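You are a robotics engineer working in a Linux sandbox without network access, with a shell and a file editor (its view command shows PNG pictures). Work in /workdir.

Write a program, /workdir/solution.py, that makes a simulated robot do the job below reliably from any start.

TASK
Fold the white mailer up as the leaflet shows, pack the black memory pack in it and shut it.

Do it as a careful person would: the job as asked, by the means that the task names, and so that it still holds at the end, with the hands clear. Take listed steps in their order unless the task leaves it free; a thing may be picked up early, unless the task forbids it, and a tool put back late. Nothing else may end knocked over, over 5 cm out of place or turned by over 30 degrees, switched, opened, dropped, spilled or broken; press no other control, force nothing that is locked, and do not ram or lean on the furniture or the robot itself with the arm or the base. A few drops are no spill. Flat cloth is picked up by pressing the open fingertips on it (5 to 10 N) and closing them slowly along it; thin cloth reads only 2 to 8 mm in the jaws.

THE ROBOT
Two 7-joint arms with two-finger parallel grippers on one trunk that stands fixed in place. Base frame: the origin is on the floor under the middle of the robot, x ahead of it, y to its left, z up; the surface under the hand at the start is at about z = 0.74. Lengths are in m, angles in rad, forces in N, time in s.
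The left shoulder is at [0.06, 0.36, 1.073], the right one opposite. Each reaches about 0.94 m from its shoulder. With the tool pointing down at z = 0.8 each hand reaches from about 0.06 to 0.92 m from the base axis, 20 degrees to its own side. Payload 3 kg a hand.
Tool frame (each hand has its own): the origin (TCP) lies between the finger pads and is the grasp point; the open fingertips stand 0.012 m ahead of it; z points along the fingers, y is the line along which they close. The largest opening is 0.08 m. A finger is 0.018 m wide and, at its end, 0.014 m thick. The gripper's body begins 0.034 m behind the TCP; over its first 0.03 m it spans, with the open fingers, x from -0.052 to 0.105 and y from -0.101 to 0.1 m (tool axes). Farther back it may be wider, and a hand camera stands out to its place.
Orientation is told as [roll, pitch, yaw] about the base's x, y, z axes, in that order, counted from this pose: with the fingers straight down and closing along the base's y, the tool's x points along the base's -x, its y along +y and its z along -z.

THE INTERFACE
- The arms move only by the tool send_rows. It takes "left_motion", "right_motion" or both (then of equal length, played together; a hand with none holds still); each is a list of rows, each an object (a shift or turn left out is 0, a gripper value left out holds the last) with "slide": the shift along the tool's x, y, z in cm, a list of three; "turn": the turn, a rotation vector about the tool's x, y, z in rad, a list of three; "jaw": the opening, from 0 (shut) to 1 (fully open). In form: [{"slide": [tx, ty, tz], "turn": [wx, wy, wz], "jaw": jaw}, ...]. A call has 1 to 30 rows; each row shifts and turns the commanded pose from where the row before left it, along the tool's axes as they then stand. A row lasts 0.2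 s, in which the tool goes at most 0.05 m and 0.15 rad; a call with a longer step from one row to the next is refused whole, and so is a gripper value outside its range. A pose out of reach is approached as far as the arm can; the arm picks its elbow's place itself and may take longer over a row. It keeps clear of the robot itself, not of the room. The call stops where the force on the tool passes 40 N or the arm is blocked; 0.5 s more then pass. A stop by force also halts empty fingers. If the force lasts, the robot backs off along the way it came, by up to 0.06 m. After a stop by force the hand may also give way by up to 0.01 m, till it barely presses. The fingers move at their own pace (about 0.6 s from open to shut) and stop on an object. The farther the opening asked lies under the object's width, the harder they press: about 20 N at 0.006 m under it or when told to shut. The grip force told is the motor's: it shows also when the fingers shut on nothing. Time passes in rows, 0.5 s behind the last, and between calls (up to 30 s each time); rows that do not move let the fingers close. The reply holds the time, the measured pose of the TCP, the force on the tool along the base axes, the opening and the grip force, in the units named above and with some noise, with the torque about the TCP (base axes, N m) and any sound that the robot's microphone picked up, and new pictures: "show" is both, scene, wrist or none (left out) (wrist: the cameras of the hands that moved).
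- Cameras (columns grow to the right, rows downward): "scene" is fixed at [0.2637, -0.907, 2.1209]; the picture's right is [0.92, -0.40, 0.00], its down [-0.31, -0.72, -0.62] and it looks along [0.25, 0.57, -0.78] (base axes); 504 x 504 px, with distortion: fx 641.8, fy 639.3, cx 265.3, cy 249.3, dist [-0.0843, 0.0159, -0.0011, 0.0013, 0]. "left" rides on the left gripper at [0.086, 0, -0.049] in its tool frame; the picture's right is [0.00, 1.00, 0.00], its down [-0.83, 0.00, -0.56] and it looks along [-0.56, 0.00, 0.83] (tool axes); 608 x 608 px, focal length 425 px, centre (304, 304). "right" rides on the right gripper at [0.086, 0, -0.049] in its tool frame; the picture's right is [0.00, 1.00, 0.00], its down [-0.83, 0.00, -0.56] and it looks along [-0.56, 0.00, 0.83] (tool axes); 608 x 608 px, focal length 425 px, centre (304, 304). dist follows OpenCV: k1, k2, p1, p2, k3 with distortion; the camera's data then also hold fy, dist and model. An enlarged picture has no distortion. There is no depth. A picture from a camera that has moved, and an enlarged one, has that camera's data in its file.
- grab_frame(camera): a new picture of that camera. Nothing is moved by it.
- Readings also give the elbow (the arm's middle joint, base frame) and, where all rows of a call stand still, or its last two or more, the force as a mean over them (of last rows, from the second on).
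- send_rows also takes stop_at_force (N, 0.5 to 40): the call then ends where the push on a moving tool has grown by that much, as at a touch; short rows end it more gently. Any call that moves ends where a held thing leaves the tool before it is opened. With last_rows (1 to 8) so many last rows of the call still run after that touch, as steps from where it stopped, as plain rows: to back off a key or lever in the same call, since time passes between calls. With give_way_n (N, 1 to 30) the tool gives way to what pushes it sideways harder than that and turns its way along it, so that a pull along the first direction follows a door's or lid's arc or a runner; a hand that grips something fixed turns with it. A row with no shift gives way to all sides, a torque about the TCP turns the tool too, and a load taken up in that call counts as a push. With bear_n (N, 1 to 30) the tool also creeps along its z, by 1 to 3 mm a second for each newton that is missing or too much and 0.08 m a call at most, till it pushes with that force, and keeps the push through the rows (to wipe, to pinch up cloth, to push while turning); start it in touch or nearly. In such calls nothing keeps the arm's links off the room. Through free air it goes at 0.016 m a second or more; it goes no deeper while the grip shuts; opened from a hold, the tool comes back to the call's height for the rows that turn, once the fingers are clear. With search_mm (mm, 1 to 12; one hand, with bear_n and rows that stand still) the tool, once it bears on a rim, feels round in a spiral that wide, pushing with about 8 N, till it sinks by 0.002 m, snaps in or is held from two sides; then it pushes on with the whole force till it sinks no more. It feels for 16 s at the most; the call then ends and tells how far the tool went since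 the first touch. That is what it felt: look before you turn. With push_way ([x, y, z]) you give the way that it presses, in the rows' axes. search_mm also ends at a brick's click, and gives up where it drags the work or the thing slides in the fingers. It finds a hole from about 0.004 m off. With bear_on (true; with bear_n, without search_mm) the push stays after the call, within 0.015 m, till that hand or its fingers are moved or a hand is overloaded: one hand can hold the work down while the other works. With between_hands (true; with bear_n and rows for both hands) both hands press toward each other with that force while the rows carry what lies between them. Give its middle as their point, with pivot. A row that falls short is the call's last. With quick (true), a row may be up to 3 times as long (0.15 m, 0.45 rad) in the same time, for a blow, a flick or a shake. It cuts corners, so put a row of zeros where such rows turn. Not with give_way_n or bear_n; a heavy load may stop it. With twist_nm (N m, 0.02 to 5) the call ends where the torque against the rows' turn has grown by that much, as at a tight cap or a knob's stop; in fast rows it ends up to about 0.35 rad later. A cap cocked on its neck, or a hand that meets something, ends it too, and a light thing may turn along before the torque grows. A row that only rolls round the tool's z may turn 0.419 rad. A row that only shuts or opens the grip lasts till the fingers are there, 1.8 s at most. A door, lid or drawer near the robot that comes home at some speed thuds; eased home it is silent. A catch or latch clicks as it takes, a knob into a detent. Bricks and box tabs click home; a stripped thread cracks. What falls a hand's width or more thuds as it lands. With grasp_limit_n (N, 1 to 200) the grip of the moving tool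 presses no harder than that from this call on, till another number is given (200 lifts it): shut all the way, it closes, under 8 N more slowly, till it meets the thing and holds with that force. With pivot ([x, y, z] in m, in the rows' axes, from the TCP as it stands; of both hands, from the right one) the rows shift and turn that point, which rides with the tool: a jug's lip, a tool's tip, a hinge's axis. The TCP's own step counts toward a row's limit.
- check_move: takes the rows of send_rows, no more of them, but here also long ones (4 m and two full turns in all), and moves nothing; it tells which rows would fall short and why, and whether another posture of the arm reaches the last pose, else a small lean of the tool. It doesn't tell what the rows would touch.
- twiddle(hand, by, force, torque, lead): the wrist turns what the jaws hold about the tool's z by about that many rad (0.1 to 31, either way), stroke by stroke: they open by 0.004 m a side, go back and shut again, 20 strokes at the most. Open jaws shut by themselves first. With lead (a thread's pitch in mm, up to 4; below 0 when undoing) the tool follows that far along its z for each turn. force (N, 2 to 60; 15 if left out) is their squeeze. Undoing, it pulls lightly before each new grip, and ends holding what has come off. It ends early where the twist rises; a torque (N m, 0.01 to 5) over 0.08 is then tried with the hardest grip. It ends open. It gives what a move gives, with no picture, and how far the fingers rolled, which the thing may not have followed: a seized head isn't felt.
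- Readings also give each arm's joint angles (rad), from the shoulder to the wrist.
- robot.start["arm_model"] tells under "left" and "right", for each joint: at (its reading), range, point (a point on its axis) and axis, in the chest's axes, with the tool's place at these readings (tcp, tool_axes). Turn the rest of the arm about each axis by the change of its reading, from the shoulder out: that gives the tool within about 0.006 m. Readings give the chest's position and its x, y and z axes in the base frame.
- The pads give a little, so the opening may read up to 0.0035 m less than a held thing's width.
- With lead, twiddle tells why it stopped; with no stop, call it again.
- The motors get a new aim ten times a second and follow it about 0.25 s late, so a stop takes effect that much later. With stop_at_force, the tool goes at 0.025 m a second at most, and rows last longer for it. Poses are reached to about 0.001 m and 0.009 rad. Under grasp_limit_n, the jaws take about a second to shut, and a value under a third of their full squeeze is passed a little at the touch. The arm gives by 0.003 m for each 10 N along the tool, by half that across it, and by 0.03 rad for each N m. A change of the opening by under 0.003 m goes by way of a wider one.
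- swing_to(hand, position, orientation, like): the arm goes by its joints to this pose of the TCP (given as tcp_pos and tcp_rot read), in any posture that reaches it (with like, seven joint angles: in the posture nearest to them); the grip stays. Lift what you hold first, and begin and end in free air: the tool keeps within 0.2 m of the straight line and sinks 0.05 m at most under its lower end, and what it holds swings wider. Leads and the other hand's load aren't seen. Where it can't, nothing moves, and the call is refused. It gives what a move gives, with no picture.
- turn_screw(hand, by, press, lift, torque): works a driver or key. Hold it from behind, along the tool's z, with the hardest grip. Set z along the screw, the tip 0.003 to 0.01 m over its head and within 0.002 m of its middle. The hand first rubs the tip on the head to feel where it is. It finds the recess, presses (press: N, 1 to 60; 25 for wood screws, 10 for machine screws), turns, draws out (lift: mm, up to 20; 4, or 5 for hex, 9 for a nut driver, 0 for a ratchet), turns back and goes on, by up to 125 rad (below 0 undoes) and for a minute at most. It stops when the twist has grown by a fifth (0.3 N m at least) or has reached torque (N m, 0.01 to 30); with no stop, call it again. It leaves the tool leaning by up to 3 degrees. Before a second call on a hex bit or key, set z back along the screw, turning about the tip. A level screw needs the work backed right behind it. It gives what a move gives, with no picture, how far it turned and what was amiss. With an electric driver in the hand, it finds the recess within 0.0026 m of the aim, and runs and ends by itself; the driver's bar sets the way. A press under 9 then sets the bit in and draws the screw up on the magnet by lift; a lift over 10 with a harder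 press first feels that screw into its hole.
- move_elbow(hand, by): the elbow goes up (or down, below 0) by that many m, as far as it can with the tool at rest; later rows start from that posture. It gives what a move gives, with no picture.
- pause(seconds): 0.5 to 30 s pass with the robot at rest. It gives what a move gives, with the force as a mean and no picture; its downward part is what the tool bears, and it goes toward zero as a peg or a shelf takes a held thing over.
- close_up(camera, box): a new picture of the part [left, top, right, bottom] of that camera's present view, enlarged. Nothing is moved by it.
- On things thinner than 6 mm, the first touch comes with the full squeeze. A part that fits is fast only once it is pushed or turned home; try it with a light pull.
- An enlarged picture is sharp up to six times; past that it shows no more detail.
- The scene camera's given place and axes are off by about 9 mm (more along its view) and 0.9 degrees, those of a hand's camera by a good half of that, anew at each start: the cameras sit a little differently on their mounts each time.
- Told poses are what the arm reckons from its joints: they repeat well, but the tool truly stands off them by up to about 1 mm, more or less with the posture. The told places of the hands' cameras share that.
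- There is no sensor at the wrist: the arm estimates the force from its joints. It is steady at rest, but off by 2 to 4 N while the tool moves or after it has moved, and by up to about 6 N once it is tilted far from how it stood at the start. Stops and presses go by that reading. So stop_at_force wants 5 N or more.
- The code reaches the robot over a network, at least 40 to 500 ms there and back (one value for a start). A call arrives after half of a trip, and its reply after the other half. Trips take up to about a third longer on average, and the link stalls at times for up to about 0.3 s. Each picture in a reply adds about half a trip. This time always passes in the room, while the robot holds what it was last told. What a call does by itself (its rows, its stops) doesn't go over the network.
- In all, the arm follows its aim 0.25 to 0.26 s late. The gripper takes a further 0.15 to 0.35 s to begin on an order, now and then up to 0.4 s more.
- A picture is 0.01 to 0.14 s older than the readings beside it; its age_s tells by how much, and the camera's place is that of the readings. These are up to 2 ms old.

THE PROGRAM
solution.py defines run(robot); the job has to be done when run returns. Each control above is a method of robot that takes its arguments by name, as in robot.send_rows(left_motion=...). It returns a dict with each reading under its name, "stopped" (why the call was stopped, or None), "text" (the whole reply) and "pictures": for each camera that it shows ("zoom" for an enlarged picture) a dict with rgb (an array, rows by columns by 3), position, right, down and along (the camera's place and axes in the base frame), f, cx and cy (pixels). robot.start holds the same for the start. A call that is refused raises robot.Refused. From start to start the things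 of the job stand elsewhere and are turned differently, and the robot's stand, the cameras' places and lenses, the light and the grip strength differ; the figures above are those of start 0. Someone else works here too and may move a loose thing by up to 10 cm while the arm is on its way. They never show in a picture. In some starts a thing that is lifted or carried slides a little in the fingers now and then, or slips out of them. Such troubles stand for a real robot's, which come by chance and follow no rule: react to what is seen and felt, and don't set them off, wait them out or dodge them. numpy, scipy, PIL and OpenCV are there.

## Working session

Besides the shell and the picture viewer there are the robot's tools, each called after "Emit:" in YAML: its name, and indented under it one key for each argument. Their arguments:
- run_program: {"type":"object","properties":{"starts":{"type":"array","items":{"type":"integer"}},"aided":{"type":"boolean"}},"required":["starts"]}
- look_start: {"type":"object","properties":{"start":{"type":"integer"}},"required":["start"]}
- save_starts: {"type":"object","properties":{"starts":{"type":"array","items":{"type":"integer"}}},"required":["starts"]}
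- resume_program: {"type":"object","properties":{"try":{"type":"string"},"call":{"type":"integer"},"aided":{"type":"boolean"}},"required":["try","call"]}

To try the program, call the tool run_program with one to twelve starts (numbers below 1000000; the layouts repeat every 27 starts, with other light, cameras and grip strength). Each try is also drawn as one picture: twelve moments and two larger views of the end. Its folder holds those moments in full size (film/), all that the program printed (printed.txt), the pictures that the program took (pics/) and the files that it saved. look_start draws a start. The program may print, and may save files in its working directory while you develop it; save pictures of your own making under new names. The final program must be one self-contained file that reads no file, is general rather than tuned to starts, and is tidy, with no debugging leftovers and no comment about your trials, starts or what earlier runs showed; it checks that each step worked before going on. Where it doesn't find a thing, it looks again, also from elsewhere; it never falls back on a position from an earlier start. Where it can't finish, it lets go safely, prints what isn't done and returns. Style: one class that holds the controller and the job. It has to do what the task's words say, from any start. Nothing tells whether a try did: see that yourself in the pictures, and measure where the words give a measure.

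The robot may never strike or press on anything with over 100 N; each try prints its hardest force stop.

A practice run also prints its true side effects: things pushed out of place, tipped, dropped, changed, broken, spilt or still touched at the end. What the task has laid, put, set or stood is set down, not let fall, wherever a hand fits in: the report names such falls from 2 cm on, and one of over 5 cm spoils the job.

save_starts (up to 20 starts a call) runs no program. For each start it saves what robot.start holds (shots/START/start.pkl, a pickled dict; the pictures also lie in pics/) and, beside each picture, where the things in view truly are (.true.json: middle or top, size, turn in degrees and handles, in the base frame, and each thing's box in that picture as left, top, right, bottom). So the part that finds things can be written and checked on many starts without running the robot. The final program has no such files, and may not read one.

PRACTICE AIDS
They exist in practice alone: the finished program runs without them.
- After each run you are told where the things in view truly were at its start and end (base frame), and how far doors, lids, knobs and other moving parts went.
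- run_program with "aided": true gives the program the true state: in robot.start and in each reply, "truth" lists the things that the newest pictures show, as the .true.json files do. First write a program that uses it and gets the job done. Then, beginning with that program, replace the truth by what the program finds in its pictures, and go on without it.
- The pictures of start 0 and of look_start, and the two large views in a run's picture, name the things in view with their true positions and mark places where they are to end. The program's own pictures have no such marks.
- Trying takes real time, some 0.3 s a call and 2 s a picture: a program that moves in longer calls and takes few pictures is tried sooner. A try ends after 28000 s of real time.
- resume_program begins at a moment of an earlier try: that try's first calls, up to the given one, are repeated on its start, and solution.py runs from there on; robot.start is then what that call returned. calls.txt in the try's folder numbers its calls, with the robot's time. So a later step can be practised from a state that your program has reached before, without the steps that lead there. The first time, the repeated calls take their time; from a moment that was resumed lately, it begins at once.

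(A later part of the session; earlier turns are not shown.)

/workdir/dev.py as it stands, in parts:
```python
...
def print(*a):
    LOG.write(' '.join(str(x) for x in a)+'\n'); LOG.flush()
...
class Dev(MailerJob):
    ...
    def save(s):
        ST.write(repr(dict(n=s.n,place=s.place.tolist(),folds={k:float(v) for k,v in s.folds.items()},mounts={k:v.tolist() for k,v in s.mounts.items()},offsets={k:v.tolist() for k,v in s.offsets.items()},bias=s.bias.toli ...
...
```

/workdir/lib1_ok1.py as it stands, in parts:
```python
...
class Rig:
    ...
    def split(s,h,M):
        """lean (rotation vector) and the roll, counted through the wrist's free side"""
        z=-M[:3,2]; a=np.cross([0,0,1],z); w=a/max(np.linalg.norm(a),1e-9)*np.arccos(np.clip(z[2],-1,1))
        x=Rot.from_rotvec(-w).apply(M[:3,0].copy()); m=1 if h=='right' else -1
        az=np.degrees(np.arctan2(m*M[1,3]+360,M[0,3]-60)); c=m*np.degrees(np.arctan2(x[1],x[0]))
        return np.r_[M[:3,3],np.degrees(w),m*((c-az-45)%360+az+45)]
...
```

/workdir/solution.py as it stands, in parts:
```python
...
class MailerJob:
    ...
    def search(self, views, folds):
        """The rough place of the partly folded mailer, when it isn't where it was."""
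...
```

View /workdir/v/end55.png

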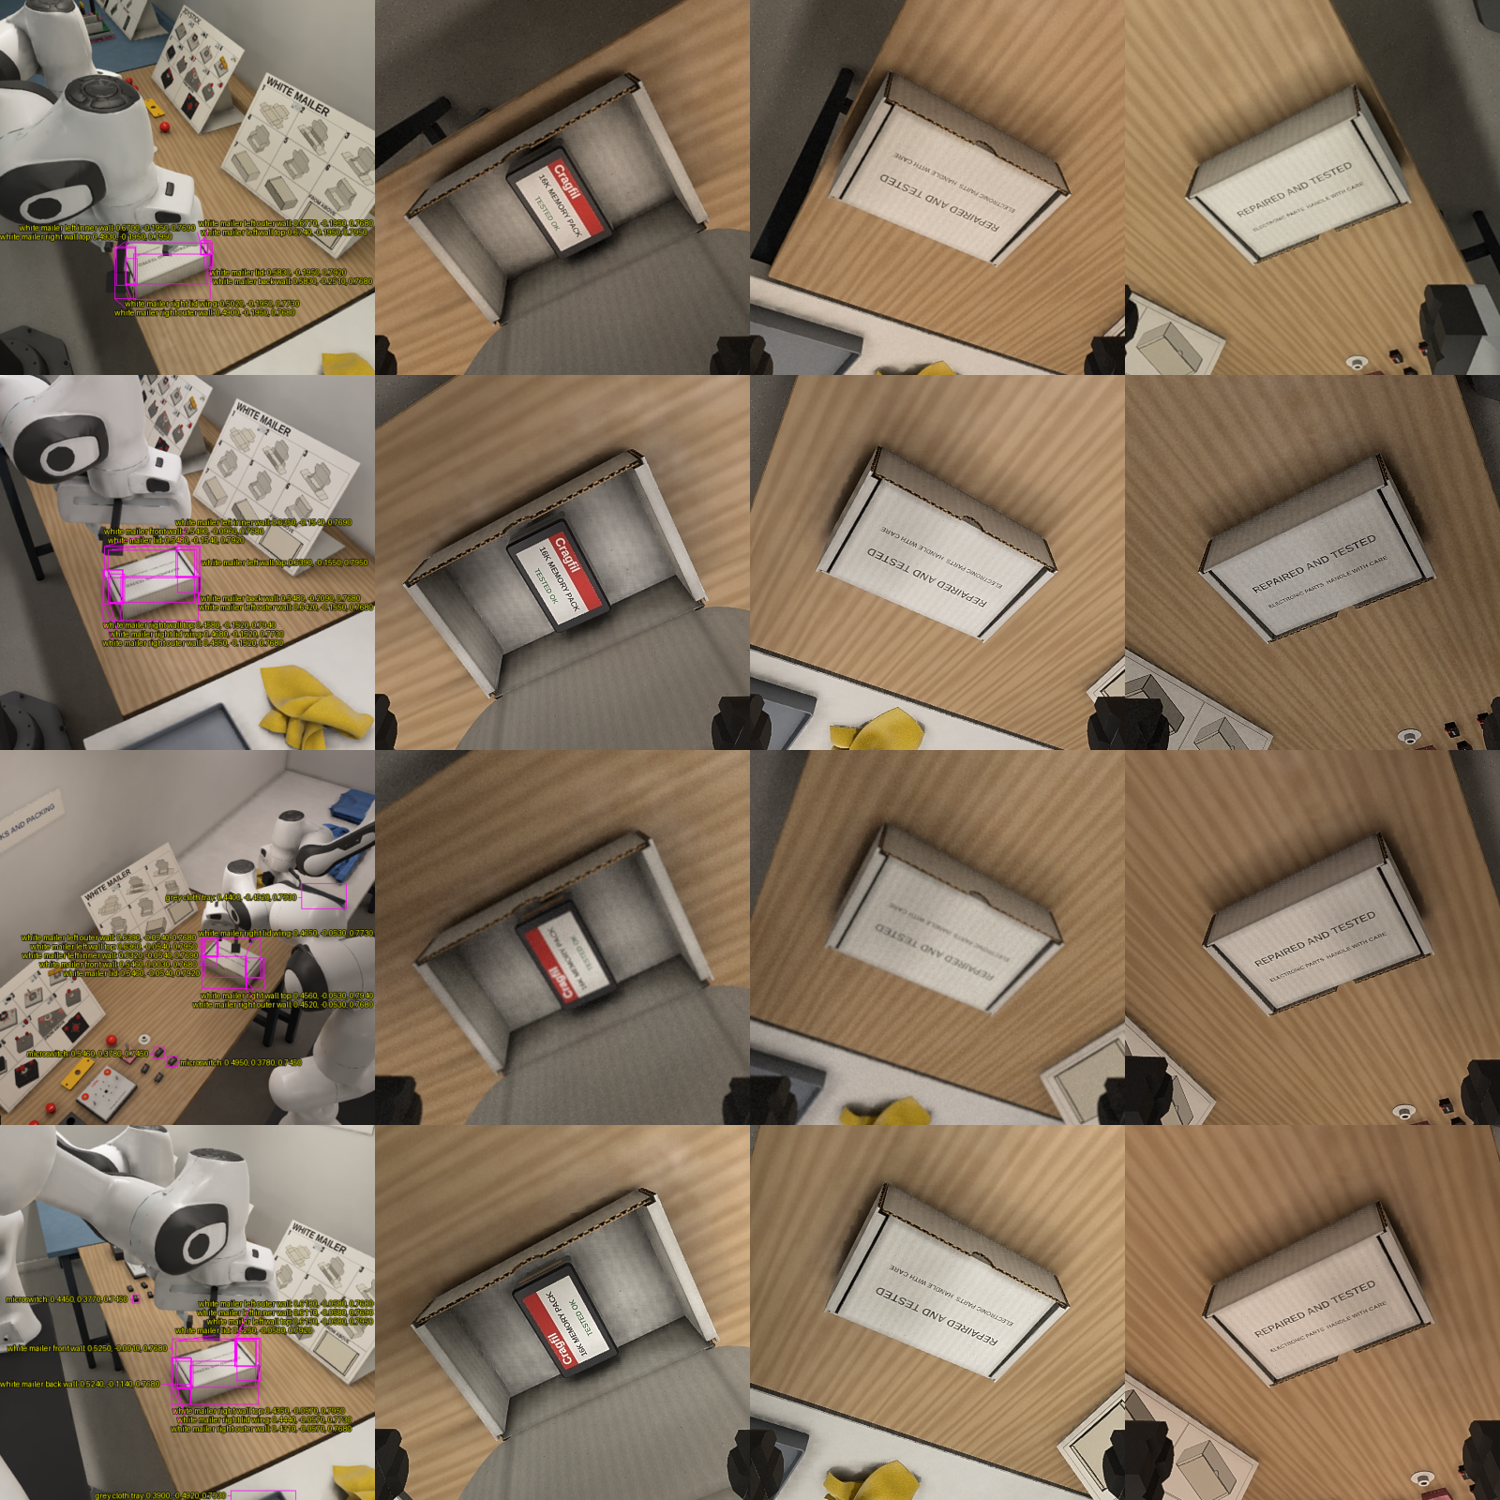

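Emit:
run_program:
  starts: [294,295,270,279]

```text
start 294: the program ran to its end; ended at 983 s after 534 calls; force stops 0; side effects: none; picture: runs/056_start294/film.png
truly, at the start (base frame, m): white mailer middle [0.499, -0.156, 0.741], turned -122.0 degrees; black memory pack middle [0.703, 0.018, 0.753], turned 76.0 degrees; white mailer inside top [0.503, -0.158, 0.743], turned -122.0 degrees; white dust washer middle [0.613, 0.212, 0.746], turned 90.0 degrees; microswitch middle [0.546, 0.228, 0.745], turned -93.0 degrees; white mailer left inner wall middle [0.595, -0.005, 0.741], turned to 0.0 degrees (shut 90.0, open 0.0); steel stick middle [0.613, 0.286, 0.784], turned -90.0 degrees; white mailer left wall top middle [0.579, -0.03, 0.741], turned to 0.0 degrees (shut 90.0, open 0.0); microswitch middle [0.495, 0.228, 0.745], turned -97.0 degrees; white mailer left front ear middle [0.491, -0.016, 0.741], turned to -0.0 degrees (shut 90.0, open 0.0); pink stick holder middle [0.613, 0.286, 0.747], turned -90.0 degrees; white mailer left outer wall middle [0.563, -0.055, 0.741], turned to -0.0 degrees (shut 90.0, open 0.0); red ball knob middle [0.689, 0.28, 0.758], turned 90.0 degrees; microswitch middle [0.546, 0.296, 0.745], turned -81.0 degrees; microswitch middle [0.494, 0.296, 0.745], turned -86.0 degrees; white mailer left back ear middle [0.63, -0.103, 0.741], turned to 0.0 degrees (shut 90.0, open 0.0)
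truly, at the end (base frame, m): white mailer middle [0.551, -0.203, 0.741], turned 180.0 degrees; white mailer right wall top middle [0.461, -0.203, 0.794], turned to 90.7 degrees (shut 90.0, open 0.0); white mailer lid middle [0.551, -0.204, 0.792], turned to 91.0 degrees (shut 90.0, open 0.0); white mailer right front ear middle [0.461, -0.171, 0.767], turned to 89.5 degrees (shut 90.0, open 0.0); white mailer front wall middle [0.552, -0.146, 0.768], turned to 88.9 degrees (shut 90.0, open 0.0); white mailer tuck flap middle [0.552, -0.149, 0.767], turned to 88.6 degrees (shut 90.0, open 0.0); white mailer right lid wing middle [0.471, -0.203, 0.773], turned to 93.6 degrees (shut 90.0, open 0.0); white mailer back wall middle [0.551, -0.259, 0.768], turned to 91.4 degrees (shut 90.0, open 0.0); white mailer right back ear middle [0.461, -0.234, 0.766], turned to 89.5 degrees (shut 90.0, open 0.0); white mailer right outer wall middle [0.458, -0.203, 0.768], turned to 89.5 degrees (shut 90.0, open 0.0); white mailer left wall top middle [0.642, -0.203, 0.795], turned to 84.2 degrees (shut 90.0, open 0.0); white mailer left lid wing middle [0.633, -0.203, 0.773], turned to 92.7 degrees (shut 90.0, open 0.0); white mailer left inner wall middle [0.638, -0.203, 0.769], turned to 95.0 degrees (shut 90.0, open 0.0); white mailer left outer wall middle [0.645, -0.203, 0.768], turned to 89.5 degrees (shut 90.0, open 0.0); grey cloth tray middle [0.44, -0.642, 0.753], turned -90.0 degrees; microswitch middle [0.495, 0.228, 0.745], turned -97.0 degrees
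truly, parts that move: white mailer left inner wall turns from 90 (shut) to 0 (open) degrees: 0 at the start, 0 to 122.8 on the way, 95 at the end; white mailer left wall top turns from 90 (shut) to 0 (open) degrees: 0 at the start, -0.4 to 85.6 on the way, 84.2 at the end; white mailer left front ear turns from 90 (shut) to 0 (open) degrees: -0 at the start, -22.9 to 149.7 on the way, 89.5 at the end; white mailer left outer wall turns from 90 (shut) to 0 (open) degrees: -0 at the start, -3.2 to 90.5 on the way, 89.5 at the end; white mailer left back ear turns from 90 (shut) to 0 (open) degrees: 0 at the start, -29.5 to 146.4 on the way, 89.5 at the end; white mailer right back ear turns from 90 (shut) to 0 (open) degrees: 0 at the start, -29.5 to 143 on the way, 89.5 at the end; white mailer back wall turns from 90 (shut) to 0 (open) degrees: -0 at the start, -0 to 148.6 on the way, 91.4 at the end; white mailer right outer wall turns from 90 (shut) to 0 (open) degrees: -0 at the start, -0 to 90.5 on the way, 89.5 at the end
The mailer is folded, packed and shut.

start 295: the program ran to its end; ended at 929 s after 520 calls; force stops 2, the hardest at 40 N; side effects: none; picture: runs/056_start295/film.png
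truly, at the start (base frame, m): white mailer middle [0.5, -0.09, 0.741], turned -111.0 degrees; black memory pack middle [0.673, 0.083, 0.753], turned 50.0 degrees; white mailer left inner wall middle [0.566, 0.077, 0.741], turned to 0.0 degrees (shut 90.0, open 0.0); white mailer left wall top middle [0.555, 0.05, 0.741], turned to 0.0 degrees (shut 90.0, open 0.0); white dust washer middle [0.613, 0.262, 0.746], turned 90.0 degrees; white mailer left outer wall middle [0.544, 0.022, 0.741], turned to -0.0 degrees (shut 90.0, open 0.0); white mailer left back ear middle [0.618, -0.013, 0.741], turned to 0.0 degrees (shut 90.0, open 0.0); microswitch middle [0.546, 0.278, 0.745], turned -93.0 degrees; steel stick middle [0.613, 0.336, 0.784], turned -90.0 degrees; red ball knob middle [0.689, 0.33, 0.758], turned 90.0 degrees; pink stick holder middle [0.613, 0.336, 0.747], turned -90.0 degrees; white mailer right back ear middle [0.534, -0.226, 0.741], turned to 0.0 degrees (shut 90.0, open 0.0); white mailer right inner wall middle [0.435, -0.256, 0.741], turned to 0.0 degrees (shut 90.0, open 0.0); white mailer left lid wing middle [0.691, -0.056, 0.741], turned to 0.0 degrees (shut 90.0, open 0.0); white mailer right lid wing middle [0.617, -0.244, 0.741], turned to 0.0 degrees (shut 90.0, open 0.0); white mailer right wall top middle [0.445, -0.229, 0.741], turned to 0.0 degrees (shut 90.0, open 0.0)
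truly, at the end (base frame, m): white mailer middle [0.55, -0.145, 0.741], turned -179.0 degrees; white mailer right wall top middle [0.46, -0.147, 0.794], turned to 92.5 degrees (shut 90.0, open 0.0); white mailer lid middle [0.55, -0.146, 0.792], turned to 91.0 degrees (shut 90.0, open 0.0); white mailer right front ear middle [0.459, -0.114, 0.767], turned to 89.5 degrees (shut 90.0, open 0.0); white mailer front wall middle [0.549, -0.088, 0.768], turned to 88.9 degrees (shut 90.0, open 0.0); white mailer tuck flap middle [0.549, -0.091, 0.767], turned to 88.6 degrees (shut 90.0, open 0.0); white mailer right lid wing middle [0.469, -0.146, 0.773], turned to 93.1 degrees (shut 90.0, open 0.0); white mailer back wall middle [0.551, -0.201, 0.768], turned to 91.4 degrees (shut 90.0, open 0.0); white mailer right back ear middle [0.46, -0.178, 0.766], turned to 89.5 degrees (shut 90.0, open 0.0); white mailer right inner wall middle [0.464, -0.147, 0.768], turned to 86.7 degrees (shut 90.0, open 0.0); white mailer right outer wall middle [0.456, -0.147, 0.768], turned to 89.5 degrees (shut 90.0, open 0.0); white mailer left wall top middle [0.64, -0.144, 0.795], turned to 84.3 degrees (shut 90.0, open 0.0); white mailer left lid wing middle [0.631, -0.144, 0.773], turned to 92.8 degrees (shut 90.0, open 0.0); white mailer left inner wall middle [0.636, -0.144, 0.769], turned to 94.9 degrees (shut 90.0, open 0.0); white mailer left outer wall middle [0.644, -0.144, 0.768], turned to 89.5 degrees (shut 90.0, open 0.0); microswitch middle [0.495, 0.278, 0.745], turned -97.0 degrees
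truly, parts that move: white mailer left inner wall turns from 90 (shut) to 0 (open) degrees: 0 at the start, 0 to 123.7 on the way, 94.9 at the end; white mailer left wall top turns from 90 (shut) to 0 (open) degrees: 0 at the start, -0.4 to 85.2 on the way, 84.3 at the end; white mailer left outer wall turns from 90 (shut) to 0 (open) degrees: -0 at the start, -3.1 to 90.6 on the way, 89.5 at the end; white mailer left back ear turns from 90 (shut) to 0 (open) degrees: 0 at the start, -27.9 to 141.7 on the way, 89.5 at the end; white mailer right back ear turns from 90 (shut) to 0 (open) degrees: 0 at the start, -27.9 to 146.8 on the way, 89.5 at the end; white mailer right inner wall turns from 90 (shut) to 0 (open) degrees: 0 at the start, 0 to 109.8 on the way, 86.7 at the end; white mailer left lid wing turns from 90 (shut) to 0 (open) degrees: 0 at the start, 0 to 156.5 on the way, 92.8 at the end; white mailer right lid wing turns from 90 (shut) to 0 (open) degrees: 0 at the start, 0 to 157.3 on the way, 93.1 at the end
The mailer is folded, packed and shut.

start 270: the program ran to its end; ended at 892 s after 505 calls; force stops 0; side effects: none; picture: runs/056_start270/film.png
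truly, at the start (base frame, m): white mailer middle [0.645, 0.003, 0.741], turned 93.0 degrees; black memory pack middle [0.607, 0.264, 0.753], turned 13.0 degrees; white mailer inside top [0.641, 0.003, 0.743], turned 93.0 degrees; white mailer left inner wall middle [0.654, -0.176, 0.741], turned to 0.0 degrees (shut 90.0, open 0.0); white mailer left wall top middle [0.653, -0.147, 0.741], turned to 0.0 degrees (shut 90.0, open 0.0); white mailer left outer wall middle [0.651, -0.117, 0.741], turned to -0.0 degrees (shut 90.0, open 0.0); white mailer left front ear middle [0.733, -0.107, 0.741], turned to -0.0 degrees (shut 90.0, open 0.0); white mailer left back ear middle [0.569, -0.116, 0.741], turned to 0.0 degrees (shut 90.0, open 0.0); white mailer right lid wing middle [0.475, 0.096, 0.741], turned to 0.0 degrees (shut 90.0, open 0.0); microswitch middle [0.595, 0.378, 0.745], turned -97.0 degrees; white mailer right back ear middle [0.558, 0.113, 0.741], turned to 0.0 degrees (shut 90.0, open 0.0); white mailer right inner wall middle [0.636, 0.182, 0.741], turned to 0.0 degrees (shut 90.0, open 0.0); white mailer left lid wing middle [0.485, -0.107, 0.741], turned to 0.0 degrees (shut 90.0, open 0.0); white mailer right wall top middle [0.638, 0.153, 0.741], turned to 0.0 degrees (shut 90.0, open 0.0); microswitch middle [0.646, 0.378, 0.745], turned -93.0 degrees; microswitch middle [0.594, 0.446, 0.745], turned -86.0 degrees
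truly, at the end (base frame, m): white mailer right wall top middle [0.492, -0.055, 0.794], turned to 91.2 degrees (shut 90.0, open 0.0); white mailer right front ear middle [0.492, -0.023, 0.767], turned to 89.5 degrees (shut 90.0, open 0.0); white mailer lid middle [0.582, -0.055, 0.792], turned to 91.0 degrees (shut 90.0, open 0.0); white mailer front wall middle [0.582, 0.003, 0.768], turned to 88.9 degrees (shut 90.0, open 0.0); white mailer right lid wing middle [0.501, -0.055, 0.773], turned to 93.1 degrees (shut 90.0, open 0.0); white mailer tuck flap middle [0.582, 0.0, 0.767], turned to 88.6 degrees (shut 90.0, open 0.0); white mailer right inner wall middle [0.496, -0.055, 0.768], turned to 88.1 degrees (shut 90.0, open 0.0); white mailer back wall middle [0.583, -0.11, 0.768], turned to 91.4 degrees (shut 90.0, open 0.0); white mailer right outer wall middle [0.489, -0.055, 0.768], turned to 89.5 degrees (shut 90.0, open 0.0); white mailer left wall top middle [0.673, -0.054, 0.795], turned to 84.6 degrees (shut 90.0, open 0.0); white mailer left lid wing middle [0.664, -0.054, 0.773], turned to 91.8 degrees (shut 90.0, open 0.0); white mailer left inner wall middle [0.669, -0.054, 0.769], turned to 94.6 degrees (shut 90.0, open 0.0); white mailer left outer wall middle [0.676, -0.054, 0.768], turned to 89.5 degrees (shut 90.0, open 0.0); grey cloth tray middle [0.54, -0.492, 0.753], turned -90.0 degrees; microswitch middle [0.595, 0.378, 0.745], turned -97.0 degrees; microswitch middle [0.646, 0.378, 0.745], turned -93.0 degrees
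truly, parts that move: white mailer left inner wall turns from 90 (shut) to 0 (open) degrees: 0 at the start, 0 to 120.1 on the way, 94.6 at the end; white mailer left wall top turns from 90 (shut) to 0 (open) degrees: 0 at the start, -0.3 to 85.4 on the way, 84.6 at the end; white mailer left outer wall turns from 90 (shut) to 0 (open) degrees: -0 at the start, -3 to 90.5 on the way, 89.5 at the end; white mailer left front ear turns from 90 (shut) to 0 (open) degrees: -0 at the start, -18.4 to 145.2 on the way, 89.5 at the end; white mailer left back ear turns from 90 (shut) to 0 (open) degrees: 0 at the start, -27.8 to 147 on the way, 89.5 at the end; white mailer right lid wing turns from 90 (shut) to 0 (open) degrees: 0 at the start, 0 to 161.4 on the way, 93.1 at the end; white mailer right back ear turns from 90 (shut) to 0 (open) degrees: 0 at the start, -27.8 to 140.1 on the way, 89.5 at the end; white mailer right inner wall turns from 90 (shut) to 0 (open) degrees: 0 at the start, 0 to 103.4 on the way, 88.1 at the end
The mailer is folded, packed and shut.

start 279: the program ran to its end; ended at 869 s after 496 calls; force stops 1, the hardest at 40 N; side effects: none; picture: runs/056_start279/film.png
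truly, at the start (base frame, m): white mailer middle [0.583, -0.167, 0.741], turned -47.0 degrees; black memory pack middle [0.581, 0.13, 0.753], turned -35.0 degrees; white mailer inside top [0.586, -0.164, 0.743], turned -47.0 degrees; white mailer left lid wing middle [0.635, 0.02, 0.741], turned to 0.0 degrees (shut 90.0, open 0.0); white mailer front wall middle [0.522, -0.223, 0.741], turned to 0.0 degrees (shut 90.0, open 0.0); white mailer tuck flap middle [0.76, -0.002, 0.741], turned to -0.0 degrees (shut 90.0, open 0.0); white mailer left back ear middle [0.565, -0.027, 0.741], turned to 0.0 degrees (shut 90.0, open 0.0); white mailer left front ear middle [0.445, -0.138, 0.741], turned to -0.0 degrees (shut 90.0, open 0.0); white mailer lid middle [0.703, -0.055, 0.741], turned to -0.0 degrees (shut 90.0, open 0.0); white mailer right front ear middle [0.601, -0.306, 0.741], turned to -0.0 degrees (shut 90.0, open 0.0); mailer leaflet middle [0.913, 0.009, 0.873], turned -73.0 degrees; white dust washer middle [0.613, 0.362, 0.746], turned 90.0 degrees; white mailer left outer wall middle [0.501, -0.079, 0.741], turned to -0.0 degrees (shut 90.0, open 0.0); white mailer right outer wall middle [0.665, -0.255, 0.741], turned to -0.0 degrees (shut 90.0, open 0.0); white mailer back wall middle [0.644, -0.11, 0.741], turned to -0.0 degrees (shut 90.0, open 0.0); white mailer left wall top middle [0.481, -0.057, 0.741], turned to 0.0 degrees (shut 90.0, open 0.0)
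truly, at the end (base frame, m): white mailer middle [0.512, -0.059, 0.741], turned 180.0 degrees; white mailer right wall top middle [0.422, -0.059, 0.794], turned to 92.2 degrees (shut 90.0, open 0.0); white mailer lid middle [0.512, -0.06, 0.792], turned to 91.0 degrees (shut 90.0, open 0.0); white mailer right front ear middle [0.423, -0.027, 0.767], turned to 89.5 degrees (shut 90.0, open 0.0); white mailer front wall middle [0.513, -0.002, 0.768], turned to 88.9 degrees (shut 90.0, open 0.0); white mailer tuck flap middle [0.513, -0.006, 0.767], turned to 88.6 degrees (shut 90.0, open 0.0); white mailer back wall middle [0.512, -0.115, 0.768], turned to 91.4 degrees (shut 90.0, open 0.0); white mailer right back ear middle [0.422, -0.09, 0.766], turned to 89.5 degrees (shut 90.0, open 0.0); white mailer right lid wing middle [0.432, -0.059, 0.773], turned to 94.0 degrees (shut 90.0, open 0.0); white mailer right inner wall middle [0.426, -0.059, 0.768], turned to 87.0 degrees (shut 90.0, open 0.0); white mailer right outer wall middle [0.419, -0.059, 0.768], turned to 89.5 degrees (shut 90.0, open 0.0); white mailer left wall top middle [0.603, -0.06, 0.795], turned to 84.8 degrees (shut 90.0, open 0.0); white mailer left inner wall middle [0.599, -0.06, 0.769], turned to 94.4 degrees (shut 90.0, open 0.0); white mailer left outer wall middle [0.606, -0.06, 0.768], turned to 89.5 degrees (shut 90.0, open 0.0); grey cloth tray middle [0.44, -0.492, 0.753], turned -90.0 degrees; microswitch middle [0.495, 0.377, 0.745], turned -97.0 degrees
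truly, parts that move: white mailer left lid wing turns from 90 (shut) to 0 (open) degrees: 0 at the start, 0 to 157.3 on the way, 92.9 at the end; white mailer front wall turns from 90 (shut) to 0 (open) degrees: 0 at the start, -0.1 to 139.6 on the way, 88.9 at the end; white mailer tuck flap turns from 90 (shut) to 0 (open) degrees: -0 at the start, -0 to 122.3 on the way, 88.6 at the end; white mailer left back ear turns from 90 (shut) to 0 (open) degrees: 0 at the start, -29.5 to 144.3 on the way, 89.5 at the end; white mailer left front ear turns from 90 (shut) to 0 (open) degrees: -0 at the start, -10.2 to 148.9 on the way, 89.5 at the end; white mailer lid turns from 90 (shut) to 0 (open) degrees: -0 at the start, -4 to 91 on the way, 91 at the end; white mailer right front ear turns from 90 (shut) to 0 (open) degrees: -0 at the start, -10.2 to 152 on the way, 89.5 at the end; white mailer left outer wall turns from 90 (shut) to 0 (open) degrees: -0 at the start, -2.6 to 90.5 on the way, 89.5 at the end
The mailer is folded, packed and shut.
```

```bash
cd /workdir && cat > endm.py <<'E'
from PIL import Image
import glob,re,sys
ds=sorted(glob.glob('runs/%s_*/'%sys.argv[1]))
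W=Image.new('RGB',(1500,len(ds)*375))
for i,d in enumerate(ds):
    print(d)
    f=Image.open(d+'film.png').convert('RGB')
    W.paste(f.crop((120,600,520,1000)).resize((375,375)),(0,i*375))
    ps=sorted(glob.glob(d+'pics/*.png'),key=lambda p:int(re.search(r'(\d+)_',p.split('/')[-1]).group(1)))
    for k,p in enumerate(ps[-2:]): W.paste(Image.open(p).convert('RGB').crop((104,104,504,504)).resize((375,375)),(750+k*375,i*375))
    n=[(int(p.split('/')[-1].split('_')[0]),p) for p in ps]
    lone=[p for j,(a,p) in enumerate(n[:-1]) if 'left' in p and not('right' in n[j+1][1] and n[j+1][0]==a+1)]
    W.paste(Image.open(lone[-1]).convert('RGB').crop((104,104,504,504)).resize((375,375)),(375,i*375))
W.save('v/end.png')
E
python3 endm.py 056; cmp solution.py final_v3.py; cat src/4fold.py
```

```text
runs/056_start270/
runs/056_start279/
runs/056_start294/
runs/056_start295/

    # ------------------------------------------------------------------ holding the mailer

    def pinch(self, u=-58, lean=22, z=26, bear=0):
        """The holder takes the front wall and bears down by so many mm."""
        def at(height, aside=0):
            return hand((u + aside, -58, height), 180, -lean)

        self.travel('B', shifted(at(200, -25), y=-30), at(110, -25), at(75, -5), jaw=28)
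        self.confirm_place()
        self.go('B', at(z), step=20)
        self.grip('B', 0, 5)
        if not 1.2 < self.opening(self.hand_of('B')) < 7:
            raise RuntimeError('the front wall is not in the jaws')
        if bear:
            self.go('B', at(z - bear), step=2)

    def unpinch(self):
        self.grip('B', 30, 3)
        self.go('B', shifted(self.aim('B'), -10, 0, 50), step=25)
        self.travel('B', shifted(self.aim('B'), -15, -25, 60))

    def slide_to(self, goal):
        """The holder takes the front wall and slides the mailer to a new place."""
        self.pinch(-10, 5, 34)
        name, start = self.hand_of('B'), self.place
        way = np.r_[goal[:2] - start[:2], wrap(goal[2] - start[2])]
        hold = np.linalg.inv(on_table(*start)) @ self.aims[name]
        count = int(max(np.linalg.norm(way[:2]) / 8, abs(way[2]) / 3)) + 2
        if self.follow({name: [on_table(*start + way * share) @ hold for share in np.linspace(0, 1, count)[1:]]},
                       carrying=True):
            self.place = start + way
        else:
            now = self.aims[name] @ np.linalg.inv(hold)
            self.place = np.r_[now[:2, 3], heading(now[:, 0])]
        self.unpinch()

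    # ------------------------------------------------------------------ folding

    def raise_front_wall(self, overfold=148):
        """One fingertip lifts the edge by friction while only the back is held, and the other gets under it.
        Then the holder takes the bottom down; both tips push the wall over and hold it, so that it
        springs back to upright."""
        def both(v1, z1, v2, z2, lean=0):
            return tips((28, v1, z1), (-28, v2, z2), lean)

        def arc(angle, lean=20, under=0):
            reach, slope = 53 - under, max(angle, 90 - lean)
            v = -56.5 - reach * cos(angle) + sin(angle) + 8 * cos(slope)
            z = 1.5 + reach * sin(angle) + cos(angle) - 8 * sin(slope)
            return both(v, z, v, z, lean)

        def hold(v):
            return hand((0, v, CARD), 90, 0, 25, at=(CORNER, 0, TIP))

        ready = both(-120, 0, -120, 0)
        self.travel('A', shifted(ready, 0, -80, 200), jaw=44)
        self.travel('B', shifted(hold(64), 0, 20, 130), shifted(hold(64), z=40), jaw=80)
        self.confirm_place()
        self.press('B', hold(64), 15)
        self.travel('A', shifted(ready, 0, -30, 130), shifted(ready, z=40))
        self.go('A', both(-116, 8, -120, 8), both(-114, 0.5, -119, 1.5), step=10)
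        self.go('A', both(-112, -0.4, -117, 1), both(-106, -0.4, -111.5, 1), step=1.5)
        self.go('A', *[both(-106 + 0.06 * z, z, -111.5, 1 + 0.1 * z) for z in (1.5, 3, 5, 7, 9)],
                *[both(-105.4, 9, v, 2) for v in (-109.5, -107.5, -106, -104.8)],
                both(-105, 4.5, -104.6, 4.5), both(-102.2, 8, -102.2, 8, 14), both(-99.2, 14, -99.2, 14, 27), step=3, turn=3)
        self.go('B', shifted(hold(62), z=0.5), shifted(hold(12), z=0.5), step=4)
        self.go('B', shifted(hold(12), z=-6), step=2)
        self.go('A', arc(26, 27, 3), arc(35, 24, 2), arc(45, 20, 1), step=3, turn=2.3)
        self.go('A', *[arc(angle) for angle in (*range(52, 101, 8), *range(92, 35, -12))], step=12)
        self.go('B', shifted(self.aim('B'), z=12), shifted(hold(46), z=8), step=20)
        self.press('B', hold(46), 13)
        self.go('A', *[arc(angle) for angle in range(50, 121, 7)],
                *[arc(angle, 50 - angle / 4) for angle in np.linspace(124, overfold, 8)], step=8)
        self.wait(8)
        self.go('A', *[arc(angle, 12, -2) for angle in np.linspace(overfold, 85, 8)],
                shifted(arc(85, 12), 0, -15, 40), step=15)
        self.go('B', shifted(self.aim('B'), z=60), step=20)
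        self.folds.update({'front': 85, 'front ear+': -7, 'front ear-': -7})

    def raise_back_wall(self, overfold=160):
        """Lift the lid by its far edge, push it upright, slide down it and push the back wall over."""
        def both(v1, z1, v2, z2, lean=0):
            return tips((-16, v1, z1), (40, v2, z2), lean)

        def arc(angle, reach, lean):
            v, z = 56.5 + reach * cos(angle) + 1.5 * sin(angle), 1.5 + reach * sin(angle) - 1.5 * cos(angle)
            return both(v, z, v, z, lean)

        hold, ready = hand((-178, 0, CARD), 180, -26, 0, at=(CORNER, 0, TIP)), both(280, 0, 280, 0)
        self.travel('A', shifted(ready, z=160), shifted(ready, z=50), jaw=44)
        self.travel('B', shifted(hold, z=160), shifted(hold, z=40), jaw=80)
        self.confirm_place()
        self.press('B', hold, 17)
        self.go('A', both(275, 8, 277, 8), both(272, 1, 277, 1.5), step=20)
        self.go('A', both(269, -0.5, 276, 1), both(263, -0.7, 270, 1), step=1.5)
        self.go('A', *[both(263 - 0.16 * z, z, 270 - 0.16 * z, 1.2 + 0.22 * z) for z in np.arange(2.5, 28, 2.5)])
        self.go('A', *[both(258.5 + 0.3 * k, 27.5, 265.5 - 1.5 * k, 7) for k in range(1, 6)])
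        self.go('A', both(258, 8, 258, 8), both(254, 10, 254, 10, 14), both(250, 14, 250, 14, 27), step=4, turn=4)
        self.go('A', *[arc(angle, 194 + angle / 10, 27) for angle in (7, 12, 18, 25, 33, 42, 51, 60)], step=20)
        self.go('A', *[arc(angle, 198, 28) for angle in range(68, 101, 8)], step=32)
        self.go('A', arc(105, 175, 28), arc(109, 140, 27), arc(113, 90, 24), arc(118, 42, 21), step=12)
        self.go('A', *[arc(angle, 42, 51 - angle / 4) for angle in np.linspace(122, overfold, 10)], step=4)
        self.wait(8)
        self.go('A', arc(140, 42, 15), arc(120, 42, 25), arc(100, 42, 28), arc(85, 42, 28),
                shifted(arc(85, 42, 28), y=45), step=12)
        self.travel('A', shifted(self.aim('A'), 60, 20, 50), hand((200, 150, 130), 20, 10))
        self.go('B', shifted(hold, z=60), step=20)
        self.folds.update({'back': 85, 'back ear+': -13, 'back ear-': -13})

    def fold_ears(self):
        """Both ears on the worker's side, with the inner finger of the open hand.
        Toward the end the hand leans outward, to keep its wrist clear of the holder's."""
        def finger(u, v, camera, lean=32, z=24, outward=0):
            return hand((u, v, z), camera, lean * cos(camera) + outward, lean * sin(camera), at=(0, 50, TIP))

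        def on_ear(end, angle):
            off = 1.5 + 9 * abs(cos(angle)) + 10 * abs(sin(angle))
            u, v = 90 + 38 * cos(angle) + off * sin(angle), 56.5 - 38 * sin(angle) + off * cos(angle)
            return finger(u, v + 2, -90, 24, 34, 13) if end == 'back' else finger(u, -v, -90, 0, 22)

        self.pinch(bear=3)
        self.travel('A', shifted(on_ear('front', -40), 40, 0, 160), shifted(on_ear('front', -40), z=90),
                    on_ear('front', -40), jaw=80)
        self.go('A', *[on_ear('front', angle) for angle in np.linspace(-25, 152, 12)], step=15)
        self.wait(6)
        self.go('A', *[on_ear('front', angle) for angle in (120, 100, 80, 60)], step=25)
        self.travel('A', finger(170, 10, -45, 20), finger(172, 88, 0), finger(129, 88, 0))
        self.go('A', finger(130, 70, 0), finger(132, 56, 0), finger(131, 46, -10), finger(128, 39, -35),
                finger(122, 32, -60, 30, 27, 2), finger(113, 25, -80, 28, 31, 7), finger(101, 20, -90, 26, 34, 12), step=12)
        self.go('A', *[on_ear('back', angle) for angle in np.linspace(100, 157, 5)], step=10)
        self.wait(6)
        self.go('A', *[on_ear('back', angle) for angle in (120, 100, 80)],
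                hand((190, 0, 35), -90, 5, -15), hand((215, -10, 60), -90), step=25)
        self.unpinch()
        self.folds.update({self.own('front ear'): 88, self.own('back ear'): 86})

    def raise_side_flap(self):
        """Lift the flap by its far edge and push it up against the ears."""
        def both(u1, z1, u2, z2, lean=0, v=0):
            return tips((u1, v, z1), (u2, v - 30, z2), lean)

        def arc(angle, reach, lean, v=0):
            u, z = 93.2 + reach * cos(angle), reach * sin(angle)
            return both(u, z, u, z, lean, v)

        self.pinch(bear=6)
        self.travel('A', both(235, 160, 240, 160), both(235, 70, 240, 70), both(218, 12, 224, 12), jaw=18)
        self.go('A', both(211, 1.5, 218, 2), step=20)
        self.go('A', both(208, -0.2, 215, 1.2), both(200.5, -0.4, 208.5, 1.2), step=1.5)
        self.go('A', *[both(200.5 - 0.25 * z, z, 208.5 - 0.25 * z, 1.2 + 0.12 * z) for z in range(2, 15, 2)])
        self.go('A', *[both(197 + 0.4 * k, 14, 205 - 1.4 * k, 3) for k in range(1, 6)])
        self.go('A', arc(3, 105, 0), arc(6, 103, 10), arc(10, 102, 20), arc(18, 100, 25), step=4, turn=4)
        self.go('A', arc(30, 99, 27, -2), arc(45, 98, 27, -9), arc(60, 97, 27, -20), step=10)
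        self.go('A', arc(72, 96, 30, -28), arc(82, 95, 33, -32), step=10)
        self.wait(3)
        self.go('A', arc(60, 97, 27, -28), arc(40, 99, 27, -24), arc(30, 135, 20, -16), step=25)
        self.unpinch()
        self.folds.update({self.own('outer'): 41})

    @staticmethod
    def astride(u, z, lean=0, gap=44):
        """The worker's pose with its inner fingertip here and the other one out toward +u."""
        return hand((u, -4, z), -90, lean, 0, at=(0, gap / 2, TIP))

    def roll_inner_wall(self):
        """Push the flap up and roll its end over the ears, with the inner finger."""
        finger = self.astride
        self.travel('A', finger(240, 200, 5), finger(235, 85, 10), finger(205, 55, 15), finger(190, 62, 15), jaw=44)
        self.go('A', finger(170, 66, 17), finger(150, 76, 20), finger(125, 86, 20), finger(108, 90, 20), step=8)
        self.go('A', finger(92, 89, 20), finger(78, 84, 20), finger(66, 76, 20), step=5)
        self.go('A', finger(58, 66, 20), finger(54, 56, 20), finger(53, 44, 15), finger(52, 32, 8),
                finger(52, 24, 3), finger(52, 17), step=4)

    def gather_side_wall(self):
        """A wall that has sprung open is creased already: the outer finger sets it up and keeps it so,
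        while the inner one turns its end down."""
        def outer(u, z, lean=42, gap=80):
            return self.astride(u - gap * cos(lean), z + gap * sin(lean), lean, gap)

        self.travel('A', outer(270, 170, 20), outer(195, 95), outer(180, 28), jaw=80)
        self.go('A', outer(124, 26), outer(107, 29), outer(97, 32), step=6)
        for z, gap in ((34, 68), (38, 56), (42, 44)):
            self.go('A', *[outer(97, z, 42, gap)] * 2, jaw=gap, step=4)
        self.go('A', *[outer(94.3, z, lean, 44) for z, lean in ((42, 42), (36, 30), (30, 20), (23, 10), (17, 0))], step=4)

    def lock_side_wall(self):
        """Shut the jaws on the double wall and bear on its top with the hand. A squeeze brings the tabs over
        their slots; as it eases, they slide in and click."""
        name = self.hand_of('A')
        for gap in (34, 24, 16, 11):
            self.go('A', *[self.astride(95.2 - gap, 17, 0, gap)] * 2, jaw=gap, step=3)
            if self.opening(name) > gap + 12 and self.read[name + '_finger_force'] > 10:
                raise RuntimeError('the inner wall is caught')
        self.go('A', self.astride(84.2, 5, 0, 11), step=2.5)
        for _ in range(3):
            self.grip('A', 0)
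            self.go('A', *[self.astride(85.2, 1, 0, 9)] * 6, step=2, grasp_limit_n=3)
            if self.clicks >= 2:
                break
            self.go('A', self.astride(85.2, 14, 0, 9), step=2.5)
        self.grip('A', 40)
        self.go('A', self.astride(85, 66, 0, 9), step=20)

    def press_wall_home(self):
        """Press the top of the double wall down with the fingertips."""
        def above(z):
            return hand((89.5, -4, z), -90)

        self.travel('A', above(max(66, self.aim('A')[2, 3] - TIP)), above(66))
        self.grip('A', 0, 3)
        self.press('A', above(56.5), 33)
        self.go('A', above(60), above(90), hand((130, -30, 110), -90, 10), step=30)

    def build_side_wall(self):
        self.pinch(bear=6)
        if self.folds[self.own('outer')] < 75:
            self.clicks = 0
            if self.folds[self.own('top')] < 20:
                self.roll_inner_wall()
            else:
                self.gather_side_wall()
            self.lock_side_wall()
        self.press_wall_home()
        self.unpinch()
        self.folds.update({self.own(name): 90 for name in ('outer', 'top', 'inner', 'front ear', 'back ear')},
                          front=90, back=89)

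    def fold_wing(self):
        """Sweep the lid's wing round with one finger and squeeze it against the lid."""
        def finger(u, v, gap=42, lean=68, z=120):
            return hand((u, v, z), 0, lean, 0, at=(-CORNER, gap / 2, TIP))

        self.pinch(-10, 5, 34, bear=5)
        self.travel('A', finger(210, 0, 42, 20, 200), finger(190, 20, 42, 40, 130), finger(160, 86), finger(113, 86), jaw=42)
        self.go('A', finger(113, 58), finger(110, 44), finger(102, 34), step=8)
        self.go('A', finger(92, 29), finger(83, 27), finger(70, 26), step=6)
        self.go('A', *[finger(62, 26, 36)] * 2, jaw=36, step=5)
        self.go('A', *[finger(52, 30, 30)] * 2, jaw=30, step=6)
        self.go('A', *[finger(52, 45, 15)] * 3, jaw=15, step=5)
        self.wait(7)
        self.go('A', *[finger(56, 12, 56)] * 4, jaw=56, step=8)
        self.go('A', *[finger(58, -2, 78)] * 3, jaw=78, step=8)
        self.go('A', finger(100, -2, 78), finger(150, -2, 78), step=20)
        self.travel('A', hand((220, -30, 140), -45, 20))
        self.unpinch()
        self.folds[self.own('wing')] = 92

    @staticmethod
    def on_tuck(lid, tuck, along, off):
        """A point off the tuck flap's outer face, with the lid and the flap folded by these angles."""
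        way = lid + tuck
        return (0, 56.5 - 109.6 * sin(lid) - along * sin(way) + off * cos(way),
                54.6 + 109.6 * cos(lid) + along * cos(way) + off * sin(way))

    def back_up(self):
        """The holder stands behind the back wall, so that the mailer can't slide away."""
        def behind(v, z, lean=66):
            return hand((0, v, z), -90, 0, lean, at=(CORNER, 0, TIP))

        self.travel('B', behind(230, 230, 10), behind(190, 130, 30), behind(150, 80), behind(85, 48), jaw=80)
        self.confirm_place()
        self.go('B', behind(58, 48), step=8)

    def crease_tuck_flap(self):
        """Pinch the flap and turn it about its crease."""
        take = hand((0, 44, 184), 180, 0, -36)
        self.travel('A', shifted(take, 0, -110, 70), shifted(take, *-70 * take[:3, 2]), jaw=80)
        self.go('A', take, step=20)
        self.grip('A', 0, 5)
        if not 1.2 < self.opening(self.hand_of('A')) < 9:
            raise RuntimeError('the tuck flap is not in the jaws')
        self.go('A', *[hand(self.on_tuck(-angle / 15, angle, 20, 0), 180, 0, angle / 15 - angle)
                       for angle in np.linspace(40, 95, 12)])
        self.wait(6)
        self.grip('A', 80)
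        self.go('A', shifted(self.aim('A'), 0, -45, 15), step=25)
        self.folds['tuck'] = 56

    def shut_lid(self):
        """One finger bends the tuck flap in, the other closes on the lid. Held so, the flap is swung in
        behind the front wall; then the lid is pressed home."""
        def steer(lid, tuck, lean, gap=64, give=3):
            tilt = min(lid + tuck - lean, 90)
            point = self.on_tuck(lid, tuck, 33 - 11.5 * sin(tilt), 1.5 - give + 11.5 * cos(tilt))
            return hand(point, 180, 0, -lean, at=(0, -gap / 2, TIP))

        def on_lid(lid, lean, gap):
            point = (0, 56.5 - 91 * sin(lid) + 1.5 * cos(lid), 54.6 + 91 * cos(lid) + 1.5 * sin(lid))
            return hand(point, 180, 0, -lean, at=(0, gap / 2, TIP))

        lid, tuck = self.folds['lid'], self.folds['tuck']
        if lid < 25:
            path = [steer(0, 52, 34, give=0), steer(6, 68, 33, give=1), steer(13, 82, 30, give=2),
                    steer(22, 94, 26), steer(34, 103, 20)]
        else:
            path = [steer(lid, tuck - 5, 30, give=0), steer(lid - 5, tuck + 15, 27), steer(46, 98, 22)]
        self.travel('A', shifted(path[0], 0, -30, 45), shifted(path[0], z=16), jaw=64)
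        self.go('A', *path, steer(44, 108, 19), step=8)
        for gap in (52, 42, 34, 28, 22):
            self.go('A', *[steer(44, 110, 19, max(gap, 24))] * 2, jaw=gap, step=4)
        self.go('A', *[steer(lid, 110, lid - 25, 24) for lid in range(48, 73, 3)], step=6)
        self.go('A', on_lid(74, 36, 26), jaw=26, step=4)
        self.go('A', on_lid(76, 22, 31), on_lid(77, 10, 31), jaw=31, step=4)
        self.go('A', *[on_lid(78, 10, 60)] * 3, jaw=60)
        self.go('A', *[on_lid(lid, 10, 60) for lid in (80, 85, 90, 93)], step=3)
        self.wait(8)
        self.go('A', shifted(self.aim('A'), z=60), step=15)

    def close_up(self):
        if self.folds['lid'] > 25 and self.folds['tuck'] < 35:
            raise RuntimeError('the tuck flap has been bent back')
        self.back_up()
        if self.folds['tuck'] < 35:
            self.crease_tuck_flap()
        self.shut_lid()
        self.go('B', shifted(self.aim('B'), 0, 50, 50), step=15)
        self.folds.update(lid=90, tuck=90)

    def own(self, panel):
        """The name of this panel on the worker's side."""
        return panel + ('+' if self.side > 0 else '-')
```

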